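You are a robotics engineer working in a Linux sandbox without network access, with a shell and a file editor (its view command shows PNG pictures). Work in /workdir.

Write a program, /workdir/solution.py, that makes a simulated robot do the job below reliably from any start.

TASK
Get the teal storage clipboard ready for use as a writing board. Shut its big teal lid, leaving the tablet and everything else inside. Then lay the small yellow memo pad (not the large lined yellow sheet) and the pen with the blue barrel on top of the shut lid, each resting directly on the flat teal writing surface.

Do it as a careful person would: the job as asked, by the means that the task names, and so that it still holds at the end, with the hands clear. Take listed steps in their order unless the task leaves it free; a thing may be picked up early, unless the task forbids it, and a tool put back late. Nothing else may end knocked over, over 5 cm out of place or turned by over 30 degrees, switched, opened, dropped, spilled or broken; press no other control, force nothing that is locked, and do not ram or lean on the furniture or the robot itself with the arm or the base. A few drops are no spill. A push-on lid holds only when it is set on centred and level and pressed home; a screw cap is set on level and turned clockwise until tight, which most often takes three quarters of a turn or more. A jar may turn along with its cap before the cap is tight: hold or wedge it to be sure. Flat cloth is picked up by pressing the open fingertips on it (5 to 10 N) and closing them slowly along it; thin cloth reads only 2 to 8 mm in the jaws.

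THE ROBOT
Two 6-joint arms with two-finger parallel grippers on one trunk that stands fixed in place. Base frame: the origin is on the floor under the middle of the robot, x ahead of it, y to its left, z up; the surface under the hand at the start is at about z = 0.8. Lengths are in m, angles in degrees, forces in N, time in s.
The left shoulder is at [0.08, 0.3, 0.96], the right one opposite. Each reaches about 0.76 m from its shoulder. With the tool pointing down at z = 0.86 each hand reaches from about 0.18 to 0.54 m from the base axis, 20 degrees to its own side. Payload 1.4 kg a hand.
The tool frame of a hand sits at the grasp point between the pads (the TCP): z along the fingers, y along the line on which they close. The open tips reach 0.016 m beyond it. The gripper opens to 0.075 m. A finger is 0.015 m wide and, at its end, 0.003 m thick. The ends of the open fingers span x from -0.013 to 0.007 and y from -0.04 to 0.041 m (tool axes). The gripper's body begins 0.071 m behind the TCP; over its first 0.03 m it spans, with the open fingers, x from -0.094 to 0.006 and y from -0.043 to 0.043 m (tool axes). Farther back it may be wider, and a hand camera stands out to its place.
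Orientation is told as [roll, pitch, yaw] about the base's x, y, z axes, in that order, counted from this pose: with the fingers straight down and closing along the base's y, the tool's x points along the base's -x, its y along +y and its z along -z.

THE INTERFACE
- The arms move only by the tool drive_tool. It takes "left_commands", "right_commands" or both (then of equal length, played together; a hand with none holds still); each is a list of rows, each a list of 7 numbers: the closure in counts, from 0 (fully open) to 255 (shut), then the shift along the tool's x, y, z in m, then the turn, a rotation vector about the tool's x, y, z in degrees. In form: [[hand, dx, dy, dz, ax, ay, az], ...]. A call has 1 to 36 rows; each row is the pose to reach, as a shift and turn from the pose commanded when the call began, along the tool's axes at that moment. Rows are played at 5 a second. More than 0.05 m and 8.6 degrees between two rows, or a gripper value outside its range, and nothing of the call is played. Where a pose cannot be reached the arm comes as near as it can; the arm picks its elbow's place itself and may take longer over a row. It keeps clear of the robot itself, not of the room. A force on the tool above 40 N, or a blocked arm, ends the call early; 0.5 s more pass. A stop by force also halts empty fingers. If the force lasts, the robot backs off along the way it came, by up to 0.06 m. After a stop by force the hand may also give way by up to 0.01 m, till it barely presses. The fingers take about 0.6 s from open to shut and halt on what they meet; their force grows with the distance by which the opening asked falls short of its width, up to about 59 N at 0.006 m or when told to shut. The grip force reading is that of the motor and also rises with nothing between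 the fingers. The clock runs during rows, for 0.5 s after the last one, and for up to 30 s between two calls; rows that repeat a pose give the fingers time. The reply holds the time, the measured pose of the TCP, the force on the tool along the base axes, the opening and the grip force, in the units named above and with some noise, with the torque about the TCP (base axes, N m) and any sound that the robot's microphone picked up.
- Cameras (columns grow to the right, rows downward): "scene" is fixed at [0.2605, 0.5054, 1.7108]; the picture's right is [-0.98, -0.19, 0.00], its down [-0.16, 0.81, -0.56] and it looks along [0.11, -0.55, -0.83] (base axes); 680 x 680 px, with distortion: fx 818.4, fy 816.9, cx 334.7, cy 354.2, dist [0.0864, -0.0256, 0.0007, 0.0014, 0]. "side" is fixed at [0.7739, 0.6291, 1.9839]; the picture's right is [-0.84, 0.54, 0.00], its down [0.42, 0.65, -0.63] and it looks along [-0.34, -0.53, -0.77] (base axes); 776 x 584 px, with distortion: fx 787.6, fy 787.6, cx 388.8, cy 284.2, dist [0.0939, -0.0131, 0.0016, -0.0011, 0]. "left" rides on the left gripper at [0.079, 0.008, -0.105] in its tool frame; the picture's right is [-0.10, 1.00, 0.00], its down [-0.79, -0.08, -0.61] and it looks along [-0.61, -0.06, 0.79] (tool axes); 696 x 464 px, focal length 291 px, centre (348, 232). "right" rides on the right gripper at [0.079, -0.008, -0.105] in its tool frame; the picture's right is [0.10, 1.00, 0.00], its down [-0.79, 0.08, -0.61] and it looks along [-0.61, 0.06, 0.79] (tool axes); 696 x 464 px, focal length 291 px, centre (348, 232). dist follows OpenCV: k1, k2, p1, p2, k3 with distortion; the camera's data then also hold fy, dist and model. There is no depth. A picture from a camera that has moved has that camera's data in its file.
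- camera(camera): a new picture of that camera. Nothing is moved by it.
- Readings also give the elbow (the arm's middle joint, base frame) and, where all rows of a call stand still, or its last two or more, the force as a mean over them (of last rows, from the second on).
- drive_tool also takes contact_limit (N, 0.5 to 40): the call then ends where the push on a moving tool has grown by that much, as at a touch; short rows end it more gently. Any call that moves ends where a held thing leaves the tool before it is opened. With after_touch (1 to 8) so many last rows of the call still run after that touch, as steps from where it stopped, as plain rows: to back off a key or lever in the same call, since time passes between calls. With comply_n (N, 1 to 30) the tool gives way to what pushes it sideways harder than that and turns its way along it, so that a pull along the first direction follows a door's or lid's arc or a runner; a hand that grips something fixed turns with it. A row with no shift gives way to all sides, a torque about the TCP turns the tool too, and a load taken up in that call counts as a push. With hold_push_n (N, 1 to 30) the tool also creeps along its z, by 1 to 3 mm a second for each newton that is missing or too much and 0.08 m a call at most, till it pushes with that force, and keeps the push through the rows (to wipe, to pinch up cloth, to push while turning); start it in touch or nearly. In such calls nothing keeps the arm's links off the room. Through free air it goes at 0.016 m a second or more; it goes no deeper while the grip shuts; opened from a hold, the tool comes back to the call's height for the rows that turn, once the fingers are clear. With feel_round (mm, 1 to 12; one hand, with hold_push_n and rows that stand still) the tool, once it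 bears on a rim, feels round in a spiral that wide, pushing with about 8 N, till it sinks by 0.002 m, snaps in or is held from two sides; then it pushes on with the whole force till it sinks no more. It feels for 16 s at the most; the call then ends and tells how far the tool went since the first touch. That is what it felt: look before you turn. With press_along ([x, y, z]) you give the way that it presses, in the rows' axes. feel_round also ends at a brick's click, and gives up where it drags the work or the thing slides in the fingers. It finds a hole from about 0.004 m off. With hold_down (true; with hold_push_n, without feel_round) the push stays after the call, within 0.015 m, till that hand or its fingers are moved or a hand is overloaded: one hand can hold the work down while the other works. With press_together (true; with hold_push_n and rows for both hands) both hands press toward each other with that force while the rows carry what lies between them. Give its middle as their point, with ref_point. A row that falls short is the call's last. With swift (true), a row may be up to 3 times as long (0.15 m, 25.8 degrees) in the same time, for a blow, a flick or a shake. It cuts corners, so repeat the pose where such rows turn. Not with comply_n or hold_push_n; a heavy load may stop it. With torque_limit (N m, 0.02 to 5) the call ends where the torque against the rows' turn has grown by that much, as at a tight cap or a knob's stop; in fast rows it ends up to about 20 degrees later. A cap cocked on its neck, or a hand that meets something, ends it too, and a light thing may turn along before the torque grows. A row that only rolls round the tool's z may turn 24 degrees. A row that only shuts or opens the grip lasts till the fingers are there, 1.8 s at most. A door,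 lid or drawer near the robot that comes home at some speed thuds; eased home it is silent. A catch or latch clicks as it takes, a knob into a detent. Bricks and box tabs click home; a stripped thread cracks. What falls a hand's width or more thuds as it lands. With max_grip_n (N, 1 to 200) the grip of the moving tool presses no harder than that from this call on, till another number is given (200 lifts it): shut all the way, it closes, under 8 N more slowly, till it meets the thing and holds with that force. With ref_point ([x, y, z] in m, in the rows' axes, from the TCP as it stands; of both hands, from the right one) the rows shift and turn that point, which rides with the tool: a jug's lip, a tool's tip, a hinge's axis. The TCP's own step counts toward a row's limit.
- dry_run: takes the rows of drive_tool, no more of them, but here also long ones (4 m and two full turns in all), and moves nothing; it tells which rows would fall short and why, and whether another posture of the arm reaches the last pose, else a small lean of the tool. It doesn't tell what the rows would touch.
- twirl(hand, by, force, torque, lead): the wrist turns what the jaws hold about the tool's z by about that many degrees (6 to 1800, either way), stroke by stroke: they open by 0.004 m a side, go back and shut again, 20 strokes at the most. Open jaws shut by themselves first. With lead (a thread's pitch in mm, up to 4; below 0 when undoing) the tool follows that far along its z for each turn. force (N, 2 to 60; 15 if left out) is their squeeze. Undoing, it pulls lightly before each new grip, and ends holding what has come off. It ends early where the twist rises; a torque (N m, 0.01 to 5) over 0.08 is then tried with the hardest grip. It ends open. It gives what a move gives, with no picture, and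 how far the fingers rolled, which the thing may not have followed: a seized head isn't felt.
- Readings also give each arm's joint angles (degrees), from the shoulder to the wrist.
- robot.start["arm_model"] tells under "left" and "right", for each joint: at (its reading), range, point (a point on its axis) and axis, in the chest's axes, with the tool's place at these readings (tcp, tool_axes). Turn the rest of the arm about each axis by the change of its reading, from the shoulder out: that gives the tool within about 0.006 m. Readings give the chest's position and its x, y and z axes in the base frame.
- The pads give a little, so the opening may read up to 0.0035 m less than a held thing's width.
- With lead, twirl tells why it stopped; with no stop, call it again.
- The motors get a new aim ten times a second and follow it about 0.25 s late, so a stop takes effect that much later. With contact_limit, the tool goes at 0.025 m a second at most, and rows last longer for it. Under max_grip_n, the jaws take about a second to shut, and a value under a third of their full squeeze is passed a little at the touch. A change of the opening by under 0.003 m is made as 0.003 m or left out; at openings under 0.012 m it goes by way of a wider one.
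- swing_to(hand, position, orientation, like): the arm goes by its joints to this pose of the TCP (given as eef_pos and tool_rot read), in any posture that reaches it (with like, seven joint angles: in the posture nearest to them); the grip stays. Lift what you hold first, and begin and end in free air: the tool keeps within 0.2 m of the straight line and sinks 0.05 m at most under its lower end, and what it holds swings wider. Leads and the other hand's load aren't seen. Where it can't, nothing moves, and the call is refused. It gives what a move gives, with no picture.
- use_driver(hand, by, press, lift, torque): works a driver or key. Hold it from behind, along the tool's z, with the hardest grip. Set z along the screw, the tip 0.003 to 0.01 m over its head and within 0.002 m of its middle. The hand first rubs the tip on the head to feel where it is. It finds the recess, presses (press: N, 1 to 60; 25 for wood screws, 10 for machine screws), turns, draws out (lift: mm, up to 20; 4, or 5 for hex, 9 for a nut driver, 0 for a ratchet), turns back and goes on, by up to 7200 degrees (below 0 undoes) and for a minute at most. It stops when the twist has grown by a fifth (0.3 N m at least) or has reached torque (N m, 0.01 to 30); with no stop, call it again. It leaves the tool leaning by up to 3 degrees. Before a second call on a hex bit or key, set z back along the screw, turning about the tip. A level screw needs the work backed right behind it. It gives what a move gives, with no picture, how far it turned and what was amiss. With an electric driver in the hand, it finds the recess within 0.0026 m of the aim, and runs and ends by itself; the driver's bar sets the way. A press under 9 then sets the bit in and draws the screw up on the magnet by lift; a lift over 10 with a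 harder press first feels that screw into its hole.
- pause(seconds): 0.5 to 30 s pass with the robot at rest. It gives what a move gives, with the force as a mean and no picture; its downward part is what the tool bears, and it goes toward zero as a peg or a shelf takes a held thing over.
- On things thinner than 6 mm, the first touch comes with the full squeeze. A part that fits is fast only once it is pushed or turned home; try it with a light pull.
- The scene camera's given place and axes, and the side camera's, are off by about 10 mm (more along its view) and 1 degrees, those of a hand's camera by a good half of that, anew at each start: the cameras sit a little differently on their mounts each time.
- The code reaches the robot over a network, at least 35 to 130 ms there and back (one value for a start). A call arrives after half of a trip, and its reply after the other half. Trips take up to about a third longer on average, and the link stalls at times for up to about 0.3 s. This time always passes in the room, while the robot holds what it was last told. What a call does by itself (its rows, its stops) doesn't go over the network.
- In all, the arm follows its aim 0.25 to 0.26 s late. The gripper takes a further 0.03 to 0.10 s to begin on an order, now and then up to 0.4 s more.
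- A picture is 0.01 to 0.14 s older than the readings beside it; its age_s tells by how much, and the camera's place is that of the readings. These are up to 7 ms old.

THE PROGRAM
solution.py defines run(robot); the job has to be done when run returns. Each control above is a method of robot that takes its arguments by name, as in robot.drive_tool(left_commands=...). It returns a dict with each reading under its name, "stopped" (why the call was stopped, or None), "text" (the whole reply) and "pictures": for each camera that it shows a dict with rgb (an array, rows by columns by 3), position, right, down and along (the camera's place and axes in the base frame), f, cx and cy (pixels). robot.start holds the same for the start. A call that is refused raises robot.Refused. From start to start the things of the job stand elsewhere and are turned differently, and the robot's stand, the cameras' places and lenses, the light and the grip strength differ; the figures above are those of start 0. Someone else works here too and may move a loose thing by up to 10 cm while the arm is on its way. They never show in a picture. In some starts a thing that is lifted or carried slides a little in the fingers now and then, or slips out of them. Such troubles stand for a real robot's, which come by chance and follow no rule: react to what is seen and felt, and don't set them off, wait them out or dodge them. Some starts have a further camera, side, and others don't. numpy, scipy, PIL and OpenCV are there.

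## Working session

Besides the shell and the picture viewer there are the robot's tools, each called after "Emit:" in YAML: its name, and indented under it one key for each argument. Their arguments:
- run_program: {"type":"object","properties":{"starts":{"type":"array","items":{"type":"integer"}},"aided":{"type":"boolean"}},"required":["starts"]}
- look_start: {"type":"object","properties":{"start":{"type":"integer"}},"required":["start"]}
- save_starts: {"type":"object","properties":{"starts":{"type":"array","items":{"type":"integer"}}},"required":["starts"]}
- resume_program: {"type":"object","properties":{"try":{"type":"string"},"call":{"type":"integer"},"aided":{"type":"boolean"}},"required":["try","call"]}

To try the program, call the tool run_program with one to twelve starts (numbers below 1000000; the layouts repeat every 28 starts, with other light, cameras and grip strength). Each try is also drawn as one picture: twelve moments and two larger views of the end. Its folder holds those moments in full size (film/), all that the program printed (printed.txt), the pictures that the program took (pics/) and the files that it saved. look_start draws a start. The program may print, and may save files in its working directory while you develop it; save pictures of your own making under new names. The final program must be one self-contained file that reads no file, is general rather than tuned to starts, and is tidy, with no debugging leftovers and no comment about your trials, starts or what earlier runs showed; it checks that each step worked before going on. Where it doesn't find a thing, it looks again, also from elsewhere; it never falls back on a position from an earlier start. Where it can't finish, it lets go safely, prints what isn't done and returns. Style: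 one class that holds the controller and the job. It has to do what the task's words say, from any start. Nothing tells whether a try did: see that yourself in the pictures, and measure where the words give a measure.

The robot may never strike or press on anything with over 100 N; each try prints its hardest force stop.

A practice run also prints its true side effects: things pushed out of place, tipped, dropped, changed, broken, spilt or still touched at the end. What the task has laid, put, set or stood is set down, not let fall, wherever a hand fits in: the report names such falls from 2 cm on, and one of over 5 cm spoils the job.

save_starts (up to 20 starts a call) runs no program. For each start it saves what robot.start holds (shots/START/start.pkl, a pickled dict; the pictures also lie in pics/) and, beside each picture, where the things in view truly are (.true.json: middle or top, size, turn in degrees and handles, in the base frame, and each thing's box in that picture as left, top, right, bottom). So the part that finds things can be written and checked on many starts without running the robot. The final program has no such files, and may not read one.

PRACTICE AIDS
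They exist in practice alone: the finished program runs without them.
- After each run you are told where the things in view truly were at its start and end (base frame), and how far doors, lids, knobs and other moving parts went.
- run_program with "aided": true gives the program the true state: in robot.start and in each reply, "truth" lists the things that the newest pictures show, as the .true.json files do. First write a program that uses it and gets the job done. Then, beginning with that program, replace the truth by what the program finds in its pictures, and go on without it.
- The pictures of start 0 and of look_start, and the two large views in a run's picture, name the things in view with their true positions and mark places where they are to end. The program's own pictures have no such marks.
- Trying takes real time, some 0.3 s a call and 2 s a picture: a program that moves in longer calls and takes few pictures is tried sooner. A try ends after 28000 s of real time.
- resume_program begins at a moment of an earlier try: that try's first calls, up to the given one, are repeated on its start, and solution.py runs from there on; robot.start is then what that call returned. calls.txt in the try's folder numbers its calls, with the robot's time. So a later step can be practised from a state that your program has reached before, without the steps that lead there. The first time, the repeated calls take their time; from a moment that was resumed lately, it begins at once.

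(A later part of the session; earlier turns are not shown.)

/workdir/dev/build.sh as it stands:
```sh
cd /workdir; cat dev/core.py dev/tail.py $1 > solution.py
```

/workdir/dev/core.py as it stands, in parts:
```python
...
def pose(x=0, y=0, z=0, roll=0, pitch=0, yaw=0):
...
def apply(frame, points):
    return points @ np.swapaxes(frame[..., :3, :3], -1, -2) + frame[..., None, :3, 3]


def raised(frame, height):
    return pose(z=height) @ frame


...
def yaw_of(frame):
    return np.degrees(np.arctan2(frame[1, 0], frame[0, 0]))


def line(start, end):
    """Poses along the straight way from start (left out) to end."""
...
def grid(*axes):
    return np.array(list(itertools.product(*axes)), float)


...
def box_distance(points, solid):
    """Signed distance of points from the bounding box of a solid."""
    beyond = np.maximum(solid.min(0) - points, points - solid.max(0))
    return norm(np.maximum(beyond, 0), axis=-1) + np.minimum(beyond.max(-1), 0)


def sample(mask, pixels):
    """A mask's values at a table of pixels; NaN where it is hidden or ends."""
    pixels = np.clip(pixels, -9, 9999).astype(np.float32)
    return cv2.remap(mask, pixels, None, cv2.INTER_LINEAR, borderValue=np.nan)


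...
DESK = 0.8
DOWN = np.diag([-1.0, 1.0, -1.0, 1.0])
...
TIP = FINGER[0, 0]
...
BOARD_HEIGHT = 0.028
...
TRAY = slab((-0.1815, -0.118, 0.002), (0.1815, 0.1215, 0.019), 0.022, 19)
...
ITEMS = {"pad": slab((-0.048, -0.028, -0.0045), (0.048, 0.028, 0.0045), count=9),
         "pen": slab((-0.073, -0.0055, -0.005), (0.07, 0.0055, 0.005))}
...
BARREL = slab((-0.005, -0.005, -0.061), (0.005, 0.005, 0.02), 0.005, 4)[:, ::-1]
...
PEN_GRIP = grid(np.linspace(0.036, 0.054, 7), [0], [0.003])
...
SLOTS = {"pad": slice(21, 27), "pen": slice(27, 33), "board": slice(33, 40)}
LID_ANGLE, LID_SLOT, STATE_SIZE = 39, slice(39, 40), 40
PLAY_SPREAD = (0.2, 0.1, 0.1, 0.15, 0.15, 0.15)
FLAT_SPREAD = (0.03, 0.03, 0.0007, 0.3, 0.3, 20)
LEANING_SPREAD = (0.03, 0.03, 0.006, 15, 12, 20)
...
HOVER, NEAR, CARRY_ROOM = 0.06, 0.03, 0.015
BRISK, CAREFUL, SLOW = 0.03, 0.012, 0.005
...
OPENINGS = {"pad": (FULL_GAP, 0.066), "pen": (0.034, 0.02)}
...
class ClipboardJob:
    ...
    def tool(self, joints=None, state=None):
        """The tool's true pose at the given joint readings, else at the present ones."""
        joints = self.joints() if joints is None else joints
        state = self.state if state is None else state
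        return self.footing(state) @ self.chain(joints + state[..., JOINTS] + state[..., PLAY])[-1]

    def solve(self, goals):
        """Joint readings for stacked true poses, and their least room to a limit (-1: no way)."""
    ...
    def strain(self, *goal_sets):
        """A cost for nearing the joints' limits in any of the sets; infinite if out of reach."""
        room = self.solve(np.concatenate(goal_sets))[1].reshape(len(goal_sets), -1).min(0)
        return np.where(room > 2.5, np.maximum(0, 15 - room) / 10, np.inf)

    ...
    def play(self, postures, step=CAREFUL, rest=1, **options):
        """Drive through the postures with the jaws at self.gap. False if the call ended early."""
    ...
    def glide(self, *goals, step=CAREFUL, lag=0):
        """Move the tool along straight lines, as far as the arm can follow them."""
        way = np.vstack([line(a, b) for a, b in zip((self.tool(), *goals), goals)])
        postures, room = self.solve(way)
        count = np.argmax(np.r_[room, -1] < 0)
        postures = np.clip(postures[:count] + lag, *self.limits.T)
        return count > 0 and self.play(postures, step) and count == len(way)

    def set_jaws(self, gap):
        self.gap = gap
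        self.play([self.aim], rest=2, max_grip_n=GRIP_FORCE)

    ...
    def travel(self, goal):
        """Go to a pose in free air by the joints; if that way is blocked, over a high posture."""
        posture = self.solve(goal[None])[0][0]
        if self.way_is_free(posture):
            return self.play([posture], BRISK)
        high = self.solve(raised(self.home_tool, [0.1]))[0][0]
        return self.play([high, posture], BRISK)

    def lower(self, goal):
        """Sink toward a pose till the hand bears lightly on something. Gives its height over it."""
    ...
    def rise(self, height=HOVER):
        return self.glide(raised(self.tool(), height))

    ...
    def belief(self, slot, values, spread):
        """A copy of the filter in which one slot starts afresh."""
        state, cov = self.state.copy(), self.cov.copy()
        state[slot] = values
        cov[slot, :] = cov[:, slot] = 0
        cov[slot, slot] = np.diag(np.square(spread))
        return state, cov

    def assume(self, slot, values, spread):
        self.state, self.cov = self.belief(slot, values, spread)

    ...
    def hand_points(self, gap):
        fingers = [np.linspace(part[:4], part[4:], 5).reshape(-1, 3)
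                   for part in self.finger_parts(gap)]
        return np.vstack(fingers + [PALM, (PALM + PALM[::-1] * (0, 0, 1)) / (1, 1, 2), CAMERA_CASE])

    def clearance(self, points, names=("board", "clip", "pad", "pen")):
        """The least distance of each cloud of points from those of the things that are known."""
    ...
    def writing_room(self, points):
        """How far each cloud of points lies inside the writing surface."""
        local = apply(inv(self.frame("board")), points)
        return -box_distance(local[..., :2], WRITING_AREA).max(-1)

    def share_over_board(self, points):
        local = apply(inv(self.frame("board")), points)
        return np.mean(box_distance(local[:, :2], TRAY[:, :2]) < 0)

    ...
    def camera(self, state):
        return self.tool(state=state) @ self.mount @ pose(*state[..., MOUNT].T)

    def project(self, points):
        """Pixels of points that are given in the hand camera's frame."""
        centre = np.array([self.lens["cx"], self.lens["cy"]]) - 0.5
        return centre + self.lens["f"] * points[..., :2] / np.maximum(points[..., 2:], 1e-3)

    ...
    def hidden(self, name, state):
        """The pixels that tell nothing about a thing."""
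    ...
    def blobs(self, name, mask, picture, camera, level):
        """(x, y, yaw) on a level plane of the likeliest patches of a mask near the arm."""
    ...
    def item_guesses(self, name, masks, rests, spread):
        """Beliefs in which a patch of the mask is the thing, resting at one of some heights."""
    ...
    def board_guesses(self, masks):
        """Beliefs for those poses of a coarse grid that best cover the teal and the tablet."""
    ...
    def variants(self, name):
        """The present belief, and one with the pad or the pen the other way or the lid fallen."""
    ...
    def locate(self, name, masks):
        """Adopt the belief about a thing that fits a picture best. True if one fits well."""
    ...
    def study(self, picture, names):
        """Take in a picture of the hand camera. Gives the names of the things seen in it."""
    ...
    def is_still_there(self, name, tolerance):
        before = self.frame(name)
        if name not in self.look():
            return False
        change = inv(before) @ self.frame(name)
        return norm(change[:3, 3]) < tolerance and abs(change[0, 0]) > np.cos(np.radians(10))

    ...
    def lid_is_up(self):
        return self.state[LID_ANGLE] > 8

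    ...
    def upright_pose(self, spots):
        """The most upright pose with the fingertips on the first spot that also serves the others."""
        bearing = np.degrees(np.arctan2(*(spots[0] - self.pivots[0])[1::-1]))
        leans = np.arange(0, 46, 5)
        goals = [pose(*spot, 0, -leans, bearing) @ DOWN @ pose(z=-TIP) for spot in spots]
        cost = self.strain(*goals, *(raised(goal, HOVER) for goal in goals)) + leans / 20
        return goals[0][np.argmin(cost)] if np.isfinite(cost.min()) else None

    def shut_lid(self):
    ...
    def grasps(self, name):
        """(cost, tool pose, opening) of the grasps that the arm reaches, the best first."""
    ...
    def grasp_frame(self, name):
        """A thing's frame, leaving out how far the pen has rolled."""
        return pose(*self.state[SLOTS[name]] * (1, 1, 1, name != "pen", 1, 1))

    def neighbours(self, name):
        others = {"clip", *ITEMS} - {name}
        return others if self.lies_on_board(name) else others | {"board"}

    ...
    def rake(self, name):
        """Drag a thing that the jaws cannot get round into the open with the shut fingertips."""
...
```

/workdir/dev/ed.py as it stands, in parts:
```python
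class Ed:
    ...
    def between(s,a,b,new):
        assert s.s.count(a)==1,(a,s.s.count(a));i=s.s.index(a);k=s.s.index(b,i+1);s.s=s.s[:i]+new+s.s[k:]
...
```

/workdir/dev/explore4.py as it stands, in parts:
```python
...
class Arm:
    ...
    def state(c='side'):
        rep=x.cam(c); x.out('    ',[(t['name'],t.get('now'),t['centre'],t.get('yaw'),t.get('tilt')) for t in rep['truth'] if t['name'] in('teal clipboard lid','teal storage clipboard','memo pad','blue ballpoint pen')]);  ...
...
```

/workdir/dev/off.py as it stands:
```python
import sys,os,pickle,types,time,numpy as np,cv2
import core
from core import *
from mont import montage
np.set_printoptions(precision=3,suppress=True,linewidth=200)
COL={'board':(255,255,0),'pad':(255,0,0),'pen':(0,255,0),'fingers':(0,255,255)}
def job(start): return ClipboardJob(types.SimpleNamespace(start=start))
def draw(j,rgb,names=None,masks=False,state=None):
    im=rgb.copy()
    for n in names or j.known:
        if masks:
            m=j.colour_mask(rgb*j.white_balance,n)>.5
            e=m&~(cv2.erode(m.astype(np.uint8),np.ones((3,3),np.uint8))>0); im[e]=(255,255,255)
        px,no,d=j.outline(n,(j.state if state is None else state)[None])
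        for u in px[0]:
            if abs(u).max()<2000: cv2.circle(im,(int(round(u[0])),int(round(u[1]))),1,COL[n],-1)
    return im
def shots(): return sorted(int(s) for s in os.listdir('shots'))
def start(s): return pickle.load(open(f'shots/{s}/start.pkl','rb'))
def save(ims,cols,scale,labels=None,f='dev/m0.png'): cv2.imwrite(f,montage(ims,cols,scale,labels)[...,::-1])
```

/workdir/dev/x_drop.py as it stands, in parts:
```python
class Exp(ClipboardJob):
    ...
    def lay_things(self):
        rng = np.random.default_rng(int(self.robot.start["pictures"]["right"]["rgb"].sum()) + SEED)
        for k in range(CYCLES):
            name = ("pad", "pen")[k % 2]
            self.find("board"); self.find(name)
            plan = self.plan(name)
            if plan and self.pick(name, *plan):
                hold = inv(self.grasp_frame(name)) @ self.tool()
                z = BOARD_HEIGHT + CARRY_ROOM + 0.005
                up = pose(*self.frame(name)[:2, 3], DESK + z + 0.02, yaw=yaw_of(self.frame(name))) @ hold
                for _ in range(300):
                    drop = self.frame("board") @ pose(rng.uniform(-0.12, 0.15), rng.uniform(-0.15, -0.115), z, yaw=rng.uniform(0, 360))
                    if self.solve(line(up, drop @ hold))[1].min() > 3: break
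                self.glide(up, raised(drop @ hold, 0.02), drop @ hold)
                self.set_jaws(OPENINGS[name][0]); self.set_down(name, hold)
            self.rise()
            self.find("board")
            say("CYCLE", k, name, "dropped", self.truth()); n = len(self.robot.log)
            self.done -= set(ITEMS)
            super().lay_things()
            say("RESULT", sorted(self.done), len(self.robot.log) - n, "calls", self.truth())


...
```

View /workdir/dev/m0.png

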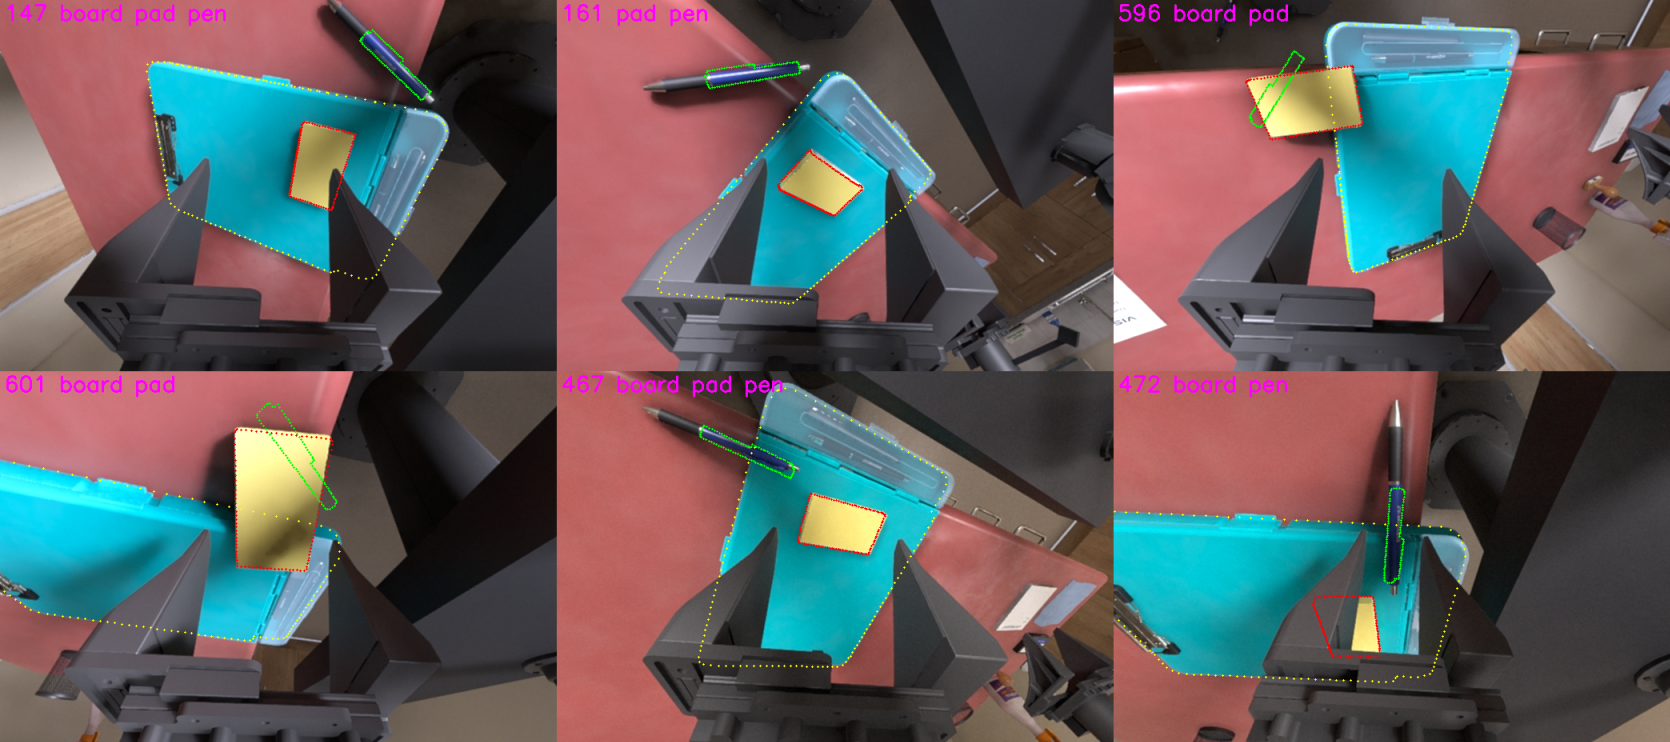

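```bash
cd /workdir && python3 - <<'E'
import sys;sys.path.insert(0,'dev');from ed import Ed
e=Ed()
e.rep('''def turn_of(frame):''','''def resting(frame, points, level):
    """A pose moved up or down till the lowest of its points is on a level."""
    return raised(frame, level - apply(frame, points)[..., 2].min(-1))


def values_of(frame):
    """x, y, z, roll, pitch and yaw of a pose."""
    return np.r_[frame[:3, 3], Rotation.from_matrix(frame[:3, :3]).as_euler("xyz", degrees=True)]


def turn_of(frame):''')
e.between('def yaw_of(frame):','def line(','')
e.rep('yaws = yaw_of(self.frame("board")) +','yaws = values_of(self.frame("board"))[5] +')
e.rep('''PEN_GRIP = grid(np.linspace(0.036, 0.054, 7), [0], [0.003])''','''PEN_GRIP = grid(np.linspace(0.03, 0.054, 9), [0], [0.002])''')
e.rep('LEANING_SPREAD = (0.03, 0.03, 0.006, 15, 12, 20)','LEANING_SPREAD = (0.03, 0.03, 0.003, 7, 7, 20)')
e.between('''    def share_over_board(''','''    # Seeing''','''    def overhang(self, points):
        """How far points lie outside the clipboard, seen from above."""
        return box_distance(apply(inv(self.frame("board")), points)[..., :2], TRAY[:, :2])

    def can_rest(self, name, state):
        """Whether a loose thing is borne by the desk or the lid without sticking in them."""
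        frame = self.frame(name, state)
        points = apply(frame, ITEMS[name])
        if self.clearance(points, ["board"]) < -0.007:
            return False
        return abs(points[:, 2].min() - DESK) < 0.009 or self.overhang(frame[None, :3, 3]) < 0.008

''')
e.between('''    def item_guesses(''','''    def board_guesses(''','''    def pen_frame(self, frame, masks):
        """The pen's frame, turned end for end if its dark grip shows beyond the other end."""
        dark = np.where(self.hidden("pen", self.state), np.float32("nan"), masks["fingers"])
        frames = frame @ pose([0, 2 * BARREL[:, 0].mean()], yaw=[0, 180])
        views = inv(self.camera(self.state)) @ frames
        left, middle, right = (sample(dark, self.project(apply(views, PEN_GRIP + (0, aside, 0))))
                               for aside in (-0.013, 0, 0.013))
        contrast = np.nan_to_num(middle - (left + right) / 2, nan=0.3).mean(1)
        return frames[np.argmax(contrast + (0.1, 0))]

    def flat_guesses(self, name, masks, rests):
        """Frames in which a patch of the mask is the thing, lying flat at one of some heights."""
        mask = masks[name] * ~self.hidden(name, self.state)
        for z in DESK + np.array(rests) + ITEMS[name][:, 2].max():
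            for x, y, yaw in self.blobs(name, mask, self.lens, self.camera(self.state), z):
                frame = pose(x, y, z, yaw=yaw)
                if name == "pen":
                    yield self.pen_frame(frame @ pose(-BARREL[:, 0].mean()), masks)
                else:
                    yield from frame @ pose(yaw=[0, 180])

    def leaning_guesses(self, name, masks):
        """Frames in which the thing slopes from the lid's edge to the desk or lies on the other."""
        board, solid = self.frame("board"), ITEMS[name]
        for frame in self.flat_guesses(name, masks, [0.6 * BOARD_HEIGHT]):
            overhang = self.overhang(apply(frame, solid))
            x, y, *_, yaw = values_of(inv(board) @ frame)
            if overhang.min() > 0.005:
                yield raised(frame, -0.01)
            elif overhang.max() > 0.02:
                slope = BOARD_HEIGHT / overhang.max()
                outward = np.sign((x, y)) * (np.abs((x, y)) > TRAY.max(0)[:2] - 0.01)
                pitch, roll = np.degrees(np.arctan(slope)) * outward * (1, -1)
                z = BOARD_HEIGHT - slope * overhang.mean() + solid[:, 2].max()
                yield board @ pose(x, y, z, roll, pitch) @ pose(yaw=yaw)

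''')
e.between('''    def variants(''','''    def locate(''','''    def variants(self, name, masks):
        """The present belief, and one with the lid fallen or the pad or the pen the other way."""
        twin = self.state.copy()
        if name == "pen":
            frame = self.grasp_frame(name)
            if np.allclose(self.pen_frame(frame, masks), frame):
                twin[SLOTS[name]] += (0, 0, 0, 180, 0, 0)
                return [(self.state, self.cov), (twin, self.cov)]
            return []
        if name == "pad":
            twin[SLOTS[name]] = values_of(self.frame(name) @ pose(yaw=180))
            return [(self.state, self.cov), (twin, self.cov)]
        return [(self.state, self.cov)] + [self.belief(LID_SLOT, 1, [2])] * int(self.lid_is_up())

    def hypotheses(self, name, masks):
        """Groups of beliefs, the likeliest first: (bonus, least share in view, beliefs)."""
        def beliefs(frames, spread):
            return [self.belief(SLOTS[name], values_of(frame), spread) for frame in frames]

        if name == "fingers":
            yield 0, 0.3, [(self.state, self.cov)]
        elif name in self.known:
            yield 0.12, 0.2 if name == "board" else 0.3, self.variants(name, masks)
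        if name == "board":
            yield 0, 0.36, self.board_guesses(masks)
        elif name in ITEMS:
            yield 0, 0.6, beliefs(self.flat_guesses(name, masks, (0, BOARD_HEIGHT)), FLAT_SPREAD)
            yield -0.1, 0.6, beliefs(self.leaning_guesses(name, masks), LEANING_SPREAD)

''')
e.between('''    def lower(self''','''        height = self.tool()[2, 3] - goal''','''    def lower(self, goal, overshoot):
        """Sink to a pose, or a little beyond, till the hand bears lightly. Gives its height."""
        self.glide(raised(goal, 0.012), step=SLOW, lag=self.lag())
        lag = self.lag()
        self.glide(raised(goal, -0.001), step=SLOW, lag=lag)
        for depth in np.arange(0.005, overshoot + 0.001, 0.004):
            before = self.tool()[2, 3]
            sunk = self.play(self.solve(raised(goal, [-depth]))[0] + lag, SLOW)
            if not sunk or before - self.tool()[2, 3] < 0.0015:
                break
''')
e.between('''    def grasps(self''','''        found = []
        for narrowed''','''    def grasps(self, name):
        """(cost, tool pose, opening) of the grasps that the arm reaches, the best first."""
        frame, solid = self.grasp_frame(name), ITEMS[name]
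        rolls = (0, -4, 4) if name == "pad" else (0, -6, 6, -12, 12, -18, 18, -24, 24)
        alongs = np.linspace(-0.6, 0.6, 5) * solid[:, 0].max()
        flip, lean, roll, along = grid((0, 180), range(-40, 41, 10), rolls, alongs).T
        holds = pose(along, roll=roll) @ pose(pitch=lean, yaw=flip) @ DOWN @ pose(z=-0.011)
        goals = frame @ resting(holds, self.hand_points(np.ptp(solid[:, 1])), solid[:, 2].min())
        ease = (self.strain(goals, raised(goals, HOVER)) + abs(lean) / 25 + abs(along) / 0.01
                + abs(roll) / max(rolls) * 3 + abs(self.solve(goals)[0][:, 5] - self.aim[5]) / 200)
''')
e.between('''    def lies_on_board(''','''    def rake(''','''    def lies_flat(self, name):
        return np.ptp(apply(self.grasp_frame(name), ITEMS[name])[:, 2]) < 0.016

    def lies_on_board(self, name):
        return self.lies_flat(name) and self.frame(name)[2, 3] > DESK + BOARD_HEIGHT

    def load(self, name, hold):
        """The points of the hand and of the thing that it holds, in the tool frame."""
        return np.vstack([self.hand_points(OPENINGS[name][0]), apply(inv(hold), ITEMS[name])])

    def carry_way(self, name, hold, spot):
        """The tool poses that hold a thing level, just high enough, over its place and a spot."""
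        ends = np.stack([pose(*self.state[SLOTS[name]] * (1, 1, 1, 0, 0, 1)), spot]) @ hold
        room = CARRY_ROOM * (1 if self.lies_flat(name) else 1.4)
        return resting(ends, self.load(name, hold), DESK + BOARD_HEIGHT + room)

    def placement(self, name, hold):
        """(cost, the thing's pose) of the best spot on the lid that can be reached with a hold."""
        solid, load, others = ITEMS[name], self.load(name, hold), {"clip", *ITEMS} - {name}
        along, across, turn = grid(np.arange(-0.09, 0.11, 0.02), np.arange(-0.08, 0.081, 0.02),
                                   range(-150, 151, 15)).T
        yaw = values_of(inv(self.frame("board")) @ self.frame(name))[5]
        local = pose(along, across, BOARD_HEIGHT + solid[:, 2].max(), yaw=yaw + turn)
        spots = self.frame("board") @ local
        margin = self.writing_room(apply(spots, solid))
        room = self.clearance(apply(spots @ hold, load), others)
        # The pen may roll a little; the pad keeps to the end without the clip to leave it room.
        wish = {"pad": 0.022, "pen": 0.04}[name]
        cost = (np.maximum(0, wish - margin) / 0.006 + np.maximum(0, 0.025 - room) / 0.008
                + abs(across) / 0.2 + abs(turn) / 150)
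        if name == "pad":
            cost += apply(local, solid)[..., 0].max(1) / 0.025 + 2
        free = (margin > 0.01) & (room > 0.006)
        if free.any():
            spots, goals = spots[free], spots[free] @ hold
            cost = cost[free] + self.strain(goals, raised(goals, HOVER))
            for i in np.argsort(cost)[:min(40, np.isfinite(cost).sum())]:
                way = line(*self.carry_way(name, hold, spots[i]))
                room = self.clearance(apply(way, load), others)
                if room.min() > min(0.01, room[0] - 0.002) and self.solve(way)[1].min() > 2:
                    return cost[i], spots[i]
        return np.inf, None

    def plan(self, name):
        """The best grasp that also serves to lay the thing on the lid: (pose, opening, spot)."""
        best, least = None, np.inf
        for cost, grasp, gap in self.grasps(name)[:20]:
            if cost + 1 > least:
                break
            further_cost, spot = self.placement(name, inv(self.grasp_frame(name)) @ grasp)
            if cost + further_cost < least:
                best, least = (grasp, gap, spot), cost + further_cost
        return best

    def holds(self, name):
        return abs(self.reading["right_finger_gap"] - np.ptp(ITEMS[name][:, 1])) < 0.006

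    def pick(self, name, grasp, gap):
        """Come down on the thing, checking on the way that it still lies there, and grip it."""
        self.gap = gap
        if not self.travel(raised(grasp, HOVER)):
            return False
        self.set_jaws(gap)
        for tolerance, height in ((0.015, NEAR), (0.005, None)):
            before = self.state[SLOTS[name]].copy()
            if not self.is_still_there(name, tolerance):
                return False
            now = self.state[SLOTS[name]]
            turn = (now[5] - before[5] + 90) % 180 - 90
            grasp = pose(*now[:3], yaw=turn) @ pose(*-before[:3]) @ grasp
            if height:
                self.glide(raised(grasp, height))
        # Only beside a thing that lies flat do the fingertips find something to stop on.
        borne = self.lies_flat(name) and not self.lies_on_board(name)
        if self.lower(grasp, 0.009 if borne else 0.002) > 0.015:
            return False
        self.set_jaws(0)
        if not self.holds(name):
            self.set_jaws(gap)
        return self.gap == 0

    def carry(self, name, hold, spot):
        """Take the thing low over a spot on the lid, for as long as it stays in the jaws."""
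        for goal in self.carry_way(name, hold, spot):
            if not (self.glide(goal) and self.glide(goal, lag=self.lag()) and self.holds(name)):
                break

    def set_down(self, name, hold):
        """Set the thing, if it is still held, on whatever is under it, and open the jaws."""
        place, solid = self.tool() @ inv(hold), ITEMS[name]
        level = DESK + BOARD_HEIGHT * (self.overhang(apply(place, solid)).min() < 0)
        goal = resting(self.tool(), self.load(name, hold), level)
        if self.holds(name) and goal[2, 3] < self.tool()[2, 3]:
            self.lower(goal, 0.021)
        x, y, *_, yaw = values_of(place)
        self.assume(SLOTS[name], (x, y, level + solid[:, 2].max(), 0, 0, yaw), FLAT_SPREAD)
        self.set_jaws(OPENINGS[name][0])

''')
e.between('''    def rake(''','''    def lay_things(''','''    def rake(self, name):
        """Drag a thing that the jaws cannot get round into the open with the shut fingertips."""
        points = apply(self.frame(name), ITEMS[name])
        top = self.frame(name)[:3, 3] + (0, 0, ITEMS[name][:, 2].max())
        ways = apply(pose(yaw=range(0, 360, 15)), grid((0.015, 0.03, 0.05), [0], [0]))
        moved = points + ways[:, :, None]
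        room = self.clearance(moved, self.neighbours(name))
        if self.lies_on_board(name):
            room = np.minimum(room, self.writing_room(moved))
        # The desk is sure to go on under the hand's first place; toward the robot it ends.
        astray = top + ways[:, -1] - self.home_tool[:3, 3]
        cost = norm(astray, axis=1) + 3 * np.maximum(0, -astray[:, 0])
        way = ways[np.argmin(cost - 2 * np.minimum(room, 0.03).sum(1)), -1]
        goal = self.fingertip_pose([top - 0.06 * way, top + way])
        if self.hover_shut(goal):
            self.lower(goal, 0.013)
            self.glide(pose(*way) @ raised(self.tool(), -0.004), step=SLOW, lag=self.lag())

    def is_laid(self, name):
        points = apply(self.frame(name), ITEMS[name])
        return (self.lies_on_board(name) and self.writing_room(points) > 0.004
                and self.clearance(points, self.neighbours(name)) > 0.001)

    def handle(self, name):
        """One attempt to bring a thing onto the lid, or at least to where it can be gripped."""
        plan = self.plan(name)
        if plan is None:
            self.rake(name)
        elif self.pick(name, *plan[:2]):
            hold = inv(self.grasp_frame(name)) @ self.tool()
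            try:
                self.carry(name, hold, plan[2])
            finally:
                self.set_down(name, hold)
        self.rise()

''')
e.between('''    def upright_pose(''','''    def shut_lid(''','')
e.rep('''    # The picture of the desk
''','''    def bearing(self, spot):
        return np.degrees(np.arctan2(*(spot - self.pivots[0])[1::-1]))

    def fingertip_pose(self, spots):
        """The most upright pose with the fingertips on the first spot that serves the rest too."""
        leans = np.arange(0, 71, 5)
        turns = pose(pitch=-leans, yaw=self.bearing(spots[0])) @ DOWN @ pose(z=-TIP)
        goals = [pose(*spot) @ turns for spot in spots]
        cost = self.strain(*goals, *(raised(goal, HOVER) for goal in goals)) + leans / 20
        return goals[0][np.argmin(cost)] if np.isfinite(cost.min()) else None

    def hover_shut(self, goal):
        """Bring the shut fingers close over a pose, if there is one. True if they got there."""
        if goal is None or not self.travel(raised(goal, HOVER)):
            return False
        self.set_jaws(0)
        return self.glide(raised(goal, NEAR))

    # The picture of the desk
''')
e.rep('''        goal = self.upright_pose([spot])
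        self.gap = 0
        if goal is None or not self.travel(raised(goal, HOVER)):
            return False
''','''        goal = self.fingertip_pose([spot])
        if not self.hover_shut(goal):
            return False
''')
e.rep('''        bearing = np.degrees(np.arctan2(*(middle - self.pivots[0])[1::-1]))
        lean, side, heading, aside, distance = grid(range(-15, 61, 15), range(-20, 41, 20),
                                             range(-100, 101, 25), (-0.3, 0, 0.3), distances).T
        frames = pose(*middle, side, -lean, bearing) @ pose(yaw=heading) @ DOWN
''','''        lean, side, heading, aside, distance = grid(
            range(-15, 61, 15), range(-20, 41, 20), range(-100, 101, 25), (-0.3, 0, 0.3), distances
        ).T
        frames = pose(*middle, side, -lean, self.bearing(middle)) @ pose(yaw=heading) @ DOWN
''')
e.save()
E
sed -i 's/self.pick(name, \*plan)/self.pick(name, *plan[:2])/; s/rng.uniform(-0.12, 0.15)/rng.uniform(-0.09 if name == "pad" else -0.04, 0.17)/' dev/x_drop.py
cat > dev/t9.py <<'E'
from off import *
# re-study given looks with the logged state from the previous look, item forgotten
for run,want in zip(sys.argv[1::2],sys.argv[2::2]):
    L=pickle.load(open(f'runs/{run}/log.pkl','rb'));j=job(L[0][2]);j.done={'lid'}
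    for i in eval(want):
        st,kn,j.reading,_=L[i][3];j.state=st.copy();j.known=kn-set(ITEMS);j.cov=np.diag(np.r_[[.05]*6,np.square(PLAY_SPREAD),[1e-6]*6,[.02]*3,[1]*12,[4e-6]*3,[.1]*4])
        seen=j.study(L[i][2]['pictures']['right'],('board','pad','pen'))
        print(run,i,*[(n,j.state[SLOTS[n]]) for n in seen-{'board'}])
E
python3 dev/t9.py 011_start58 '[147,161,594,596,601]' 011_start65 '[467,472]'; sh dev/build.sh dev/x_drop.py
```

```text
011_start58 147 ('pad', array([  0.349,   0.008,   0.832,  -0.02 ,   0.015, -92.542])) ('pen', array([  0.317,  -0.115,   0.805,   0.009,  -0.011, -32.278]))
011_start58 161 ('pad', array([  0.347,   0.011,   0.832,  -0.023,   0.034, -93.099])) ('pen', array([  0.305,  -0.132,   0.805,  -0.   ,  -0.011, -41.608]))
011_start58 594 ('pad', array([  0.305,  -0.095,   0.824,  -2.801, -17.321,  95.808]))
011_start58 596 ('pad', array([  0.304,  -0.094,   0.823,  -2.465, -19.295,  96.116]))
011_start58 601 ('pad', array([  0.304,  -0.094,   0.822,  -2.033, -20.315,  95.735]))
011_start65 467 ('pad', array([ 0.293, -0.003,  0.832,  0.025, -0.047, 93.521])) ('pen', array([  0.25 ,  -0.146,   0.821,   4.228,  16.361, -88.612]))
011_start65 472 ('pen', array([  0.251,  -0.141,   0.823,  -0.261,  12.218, -89.058]))
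```

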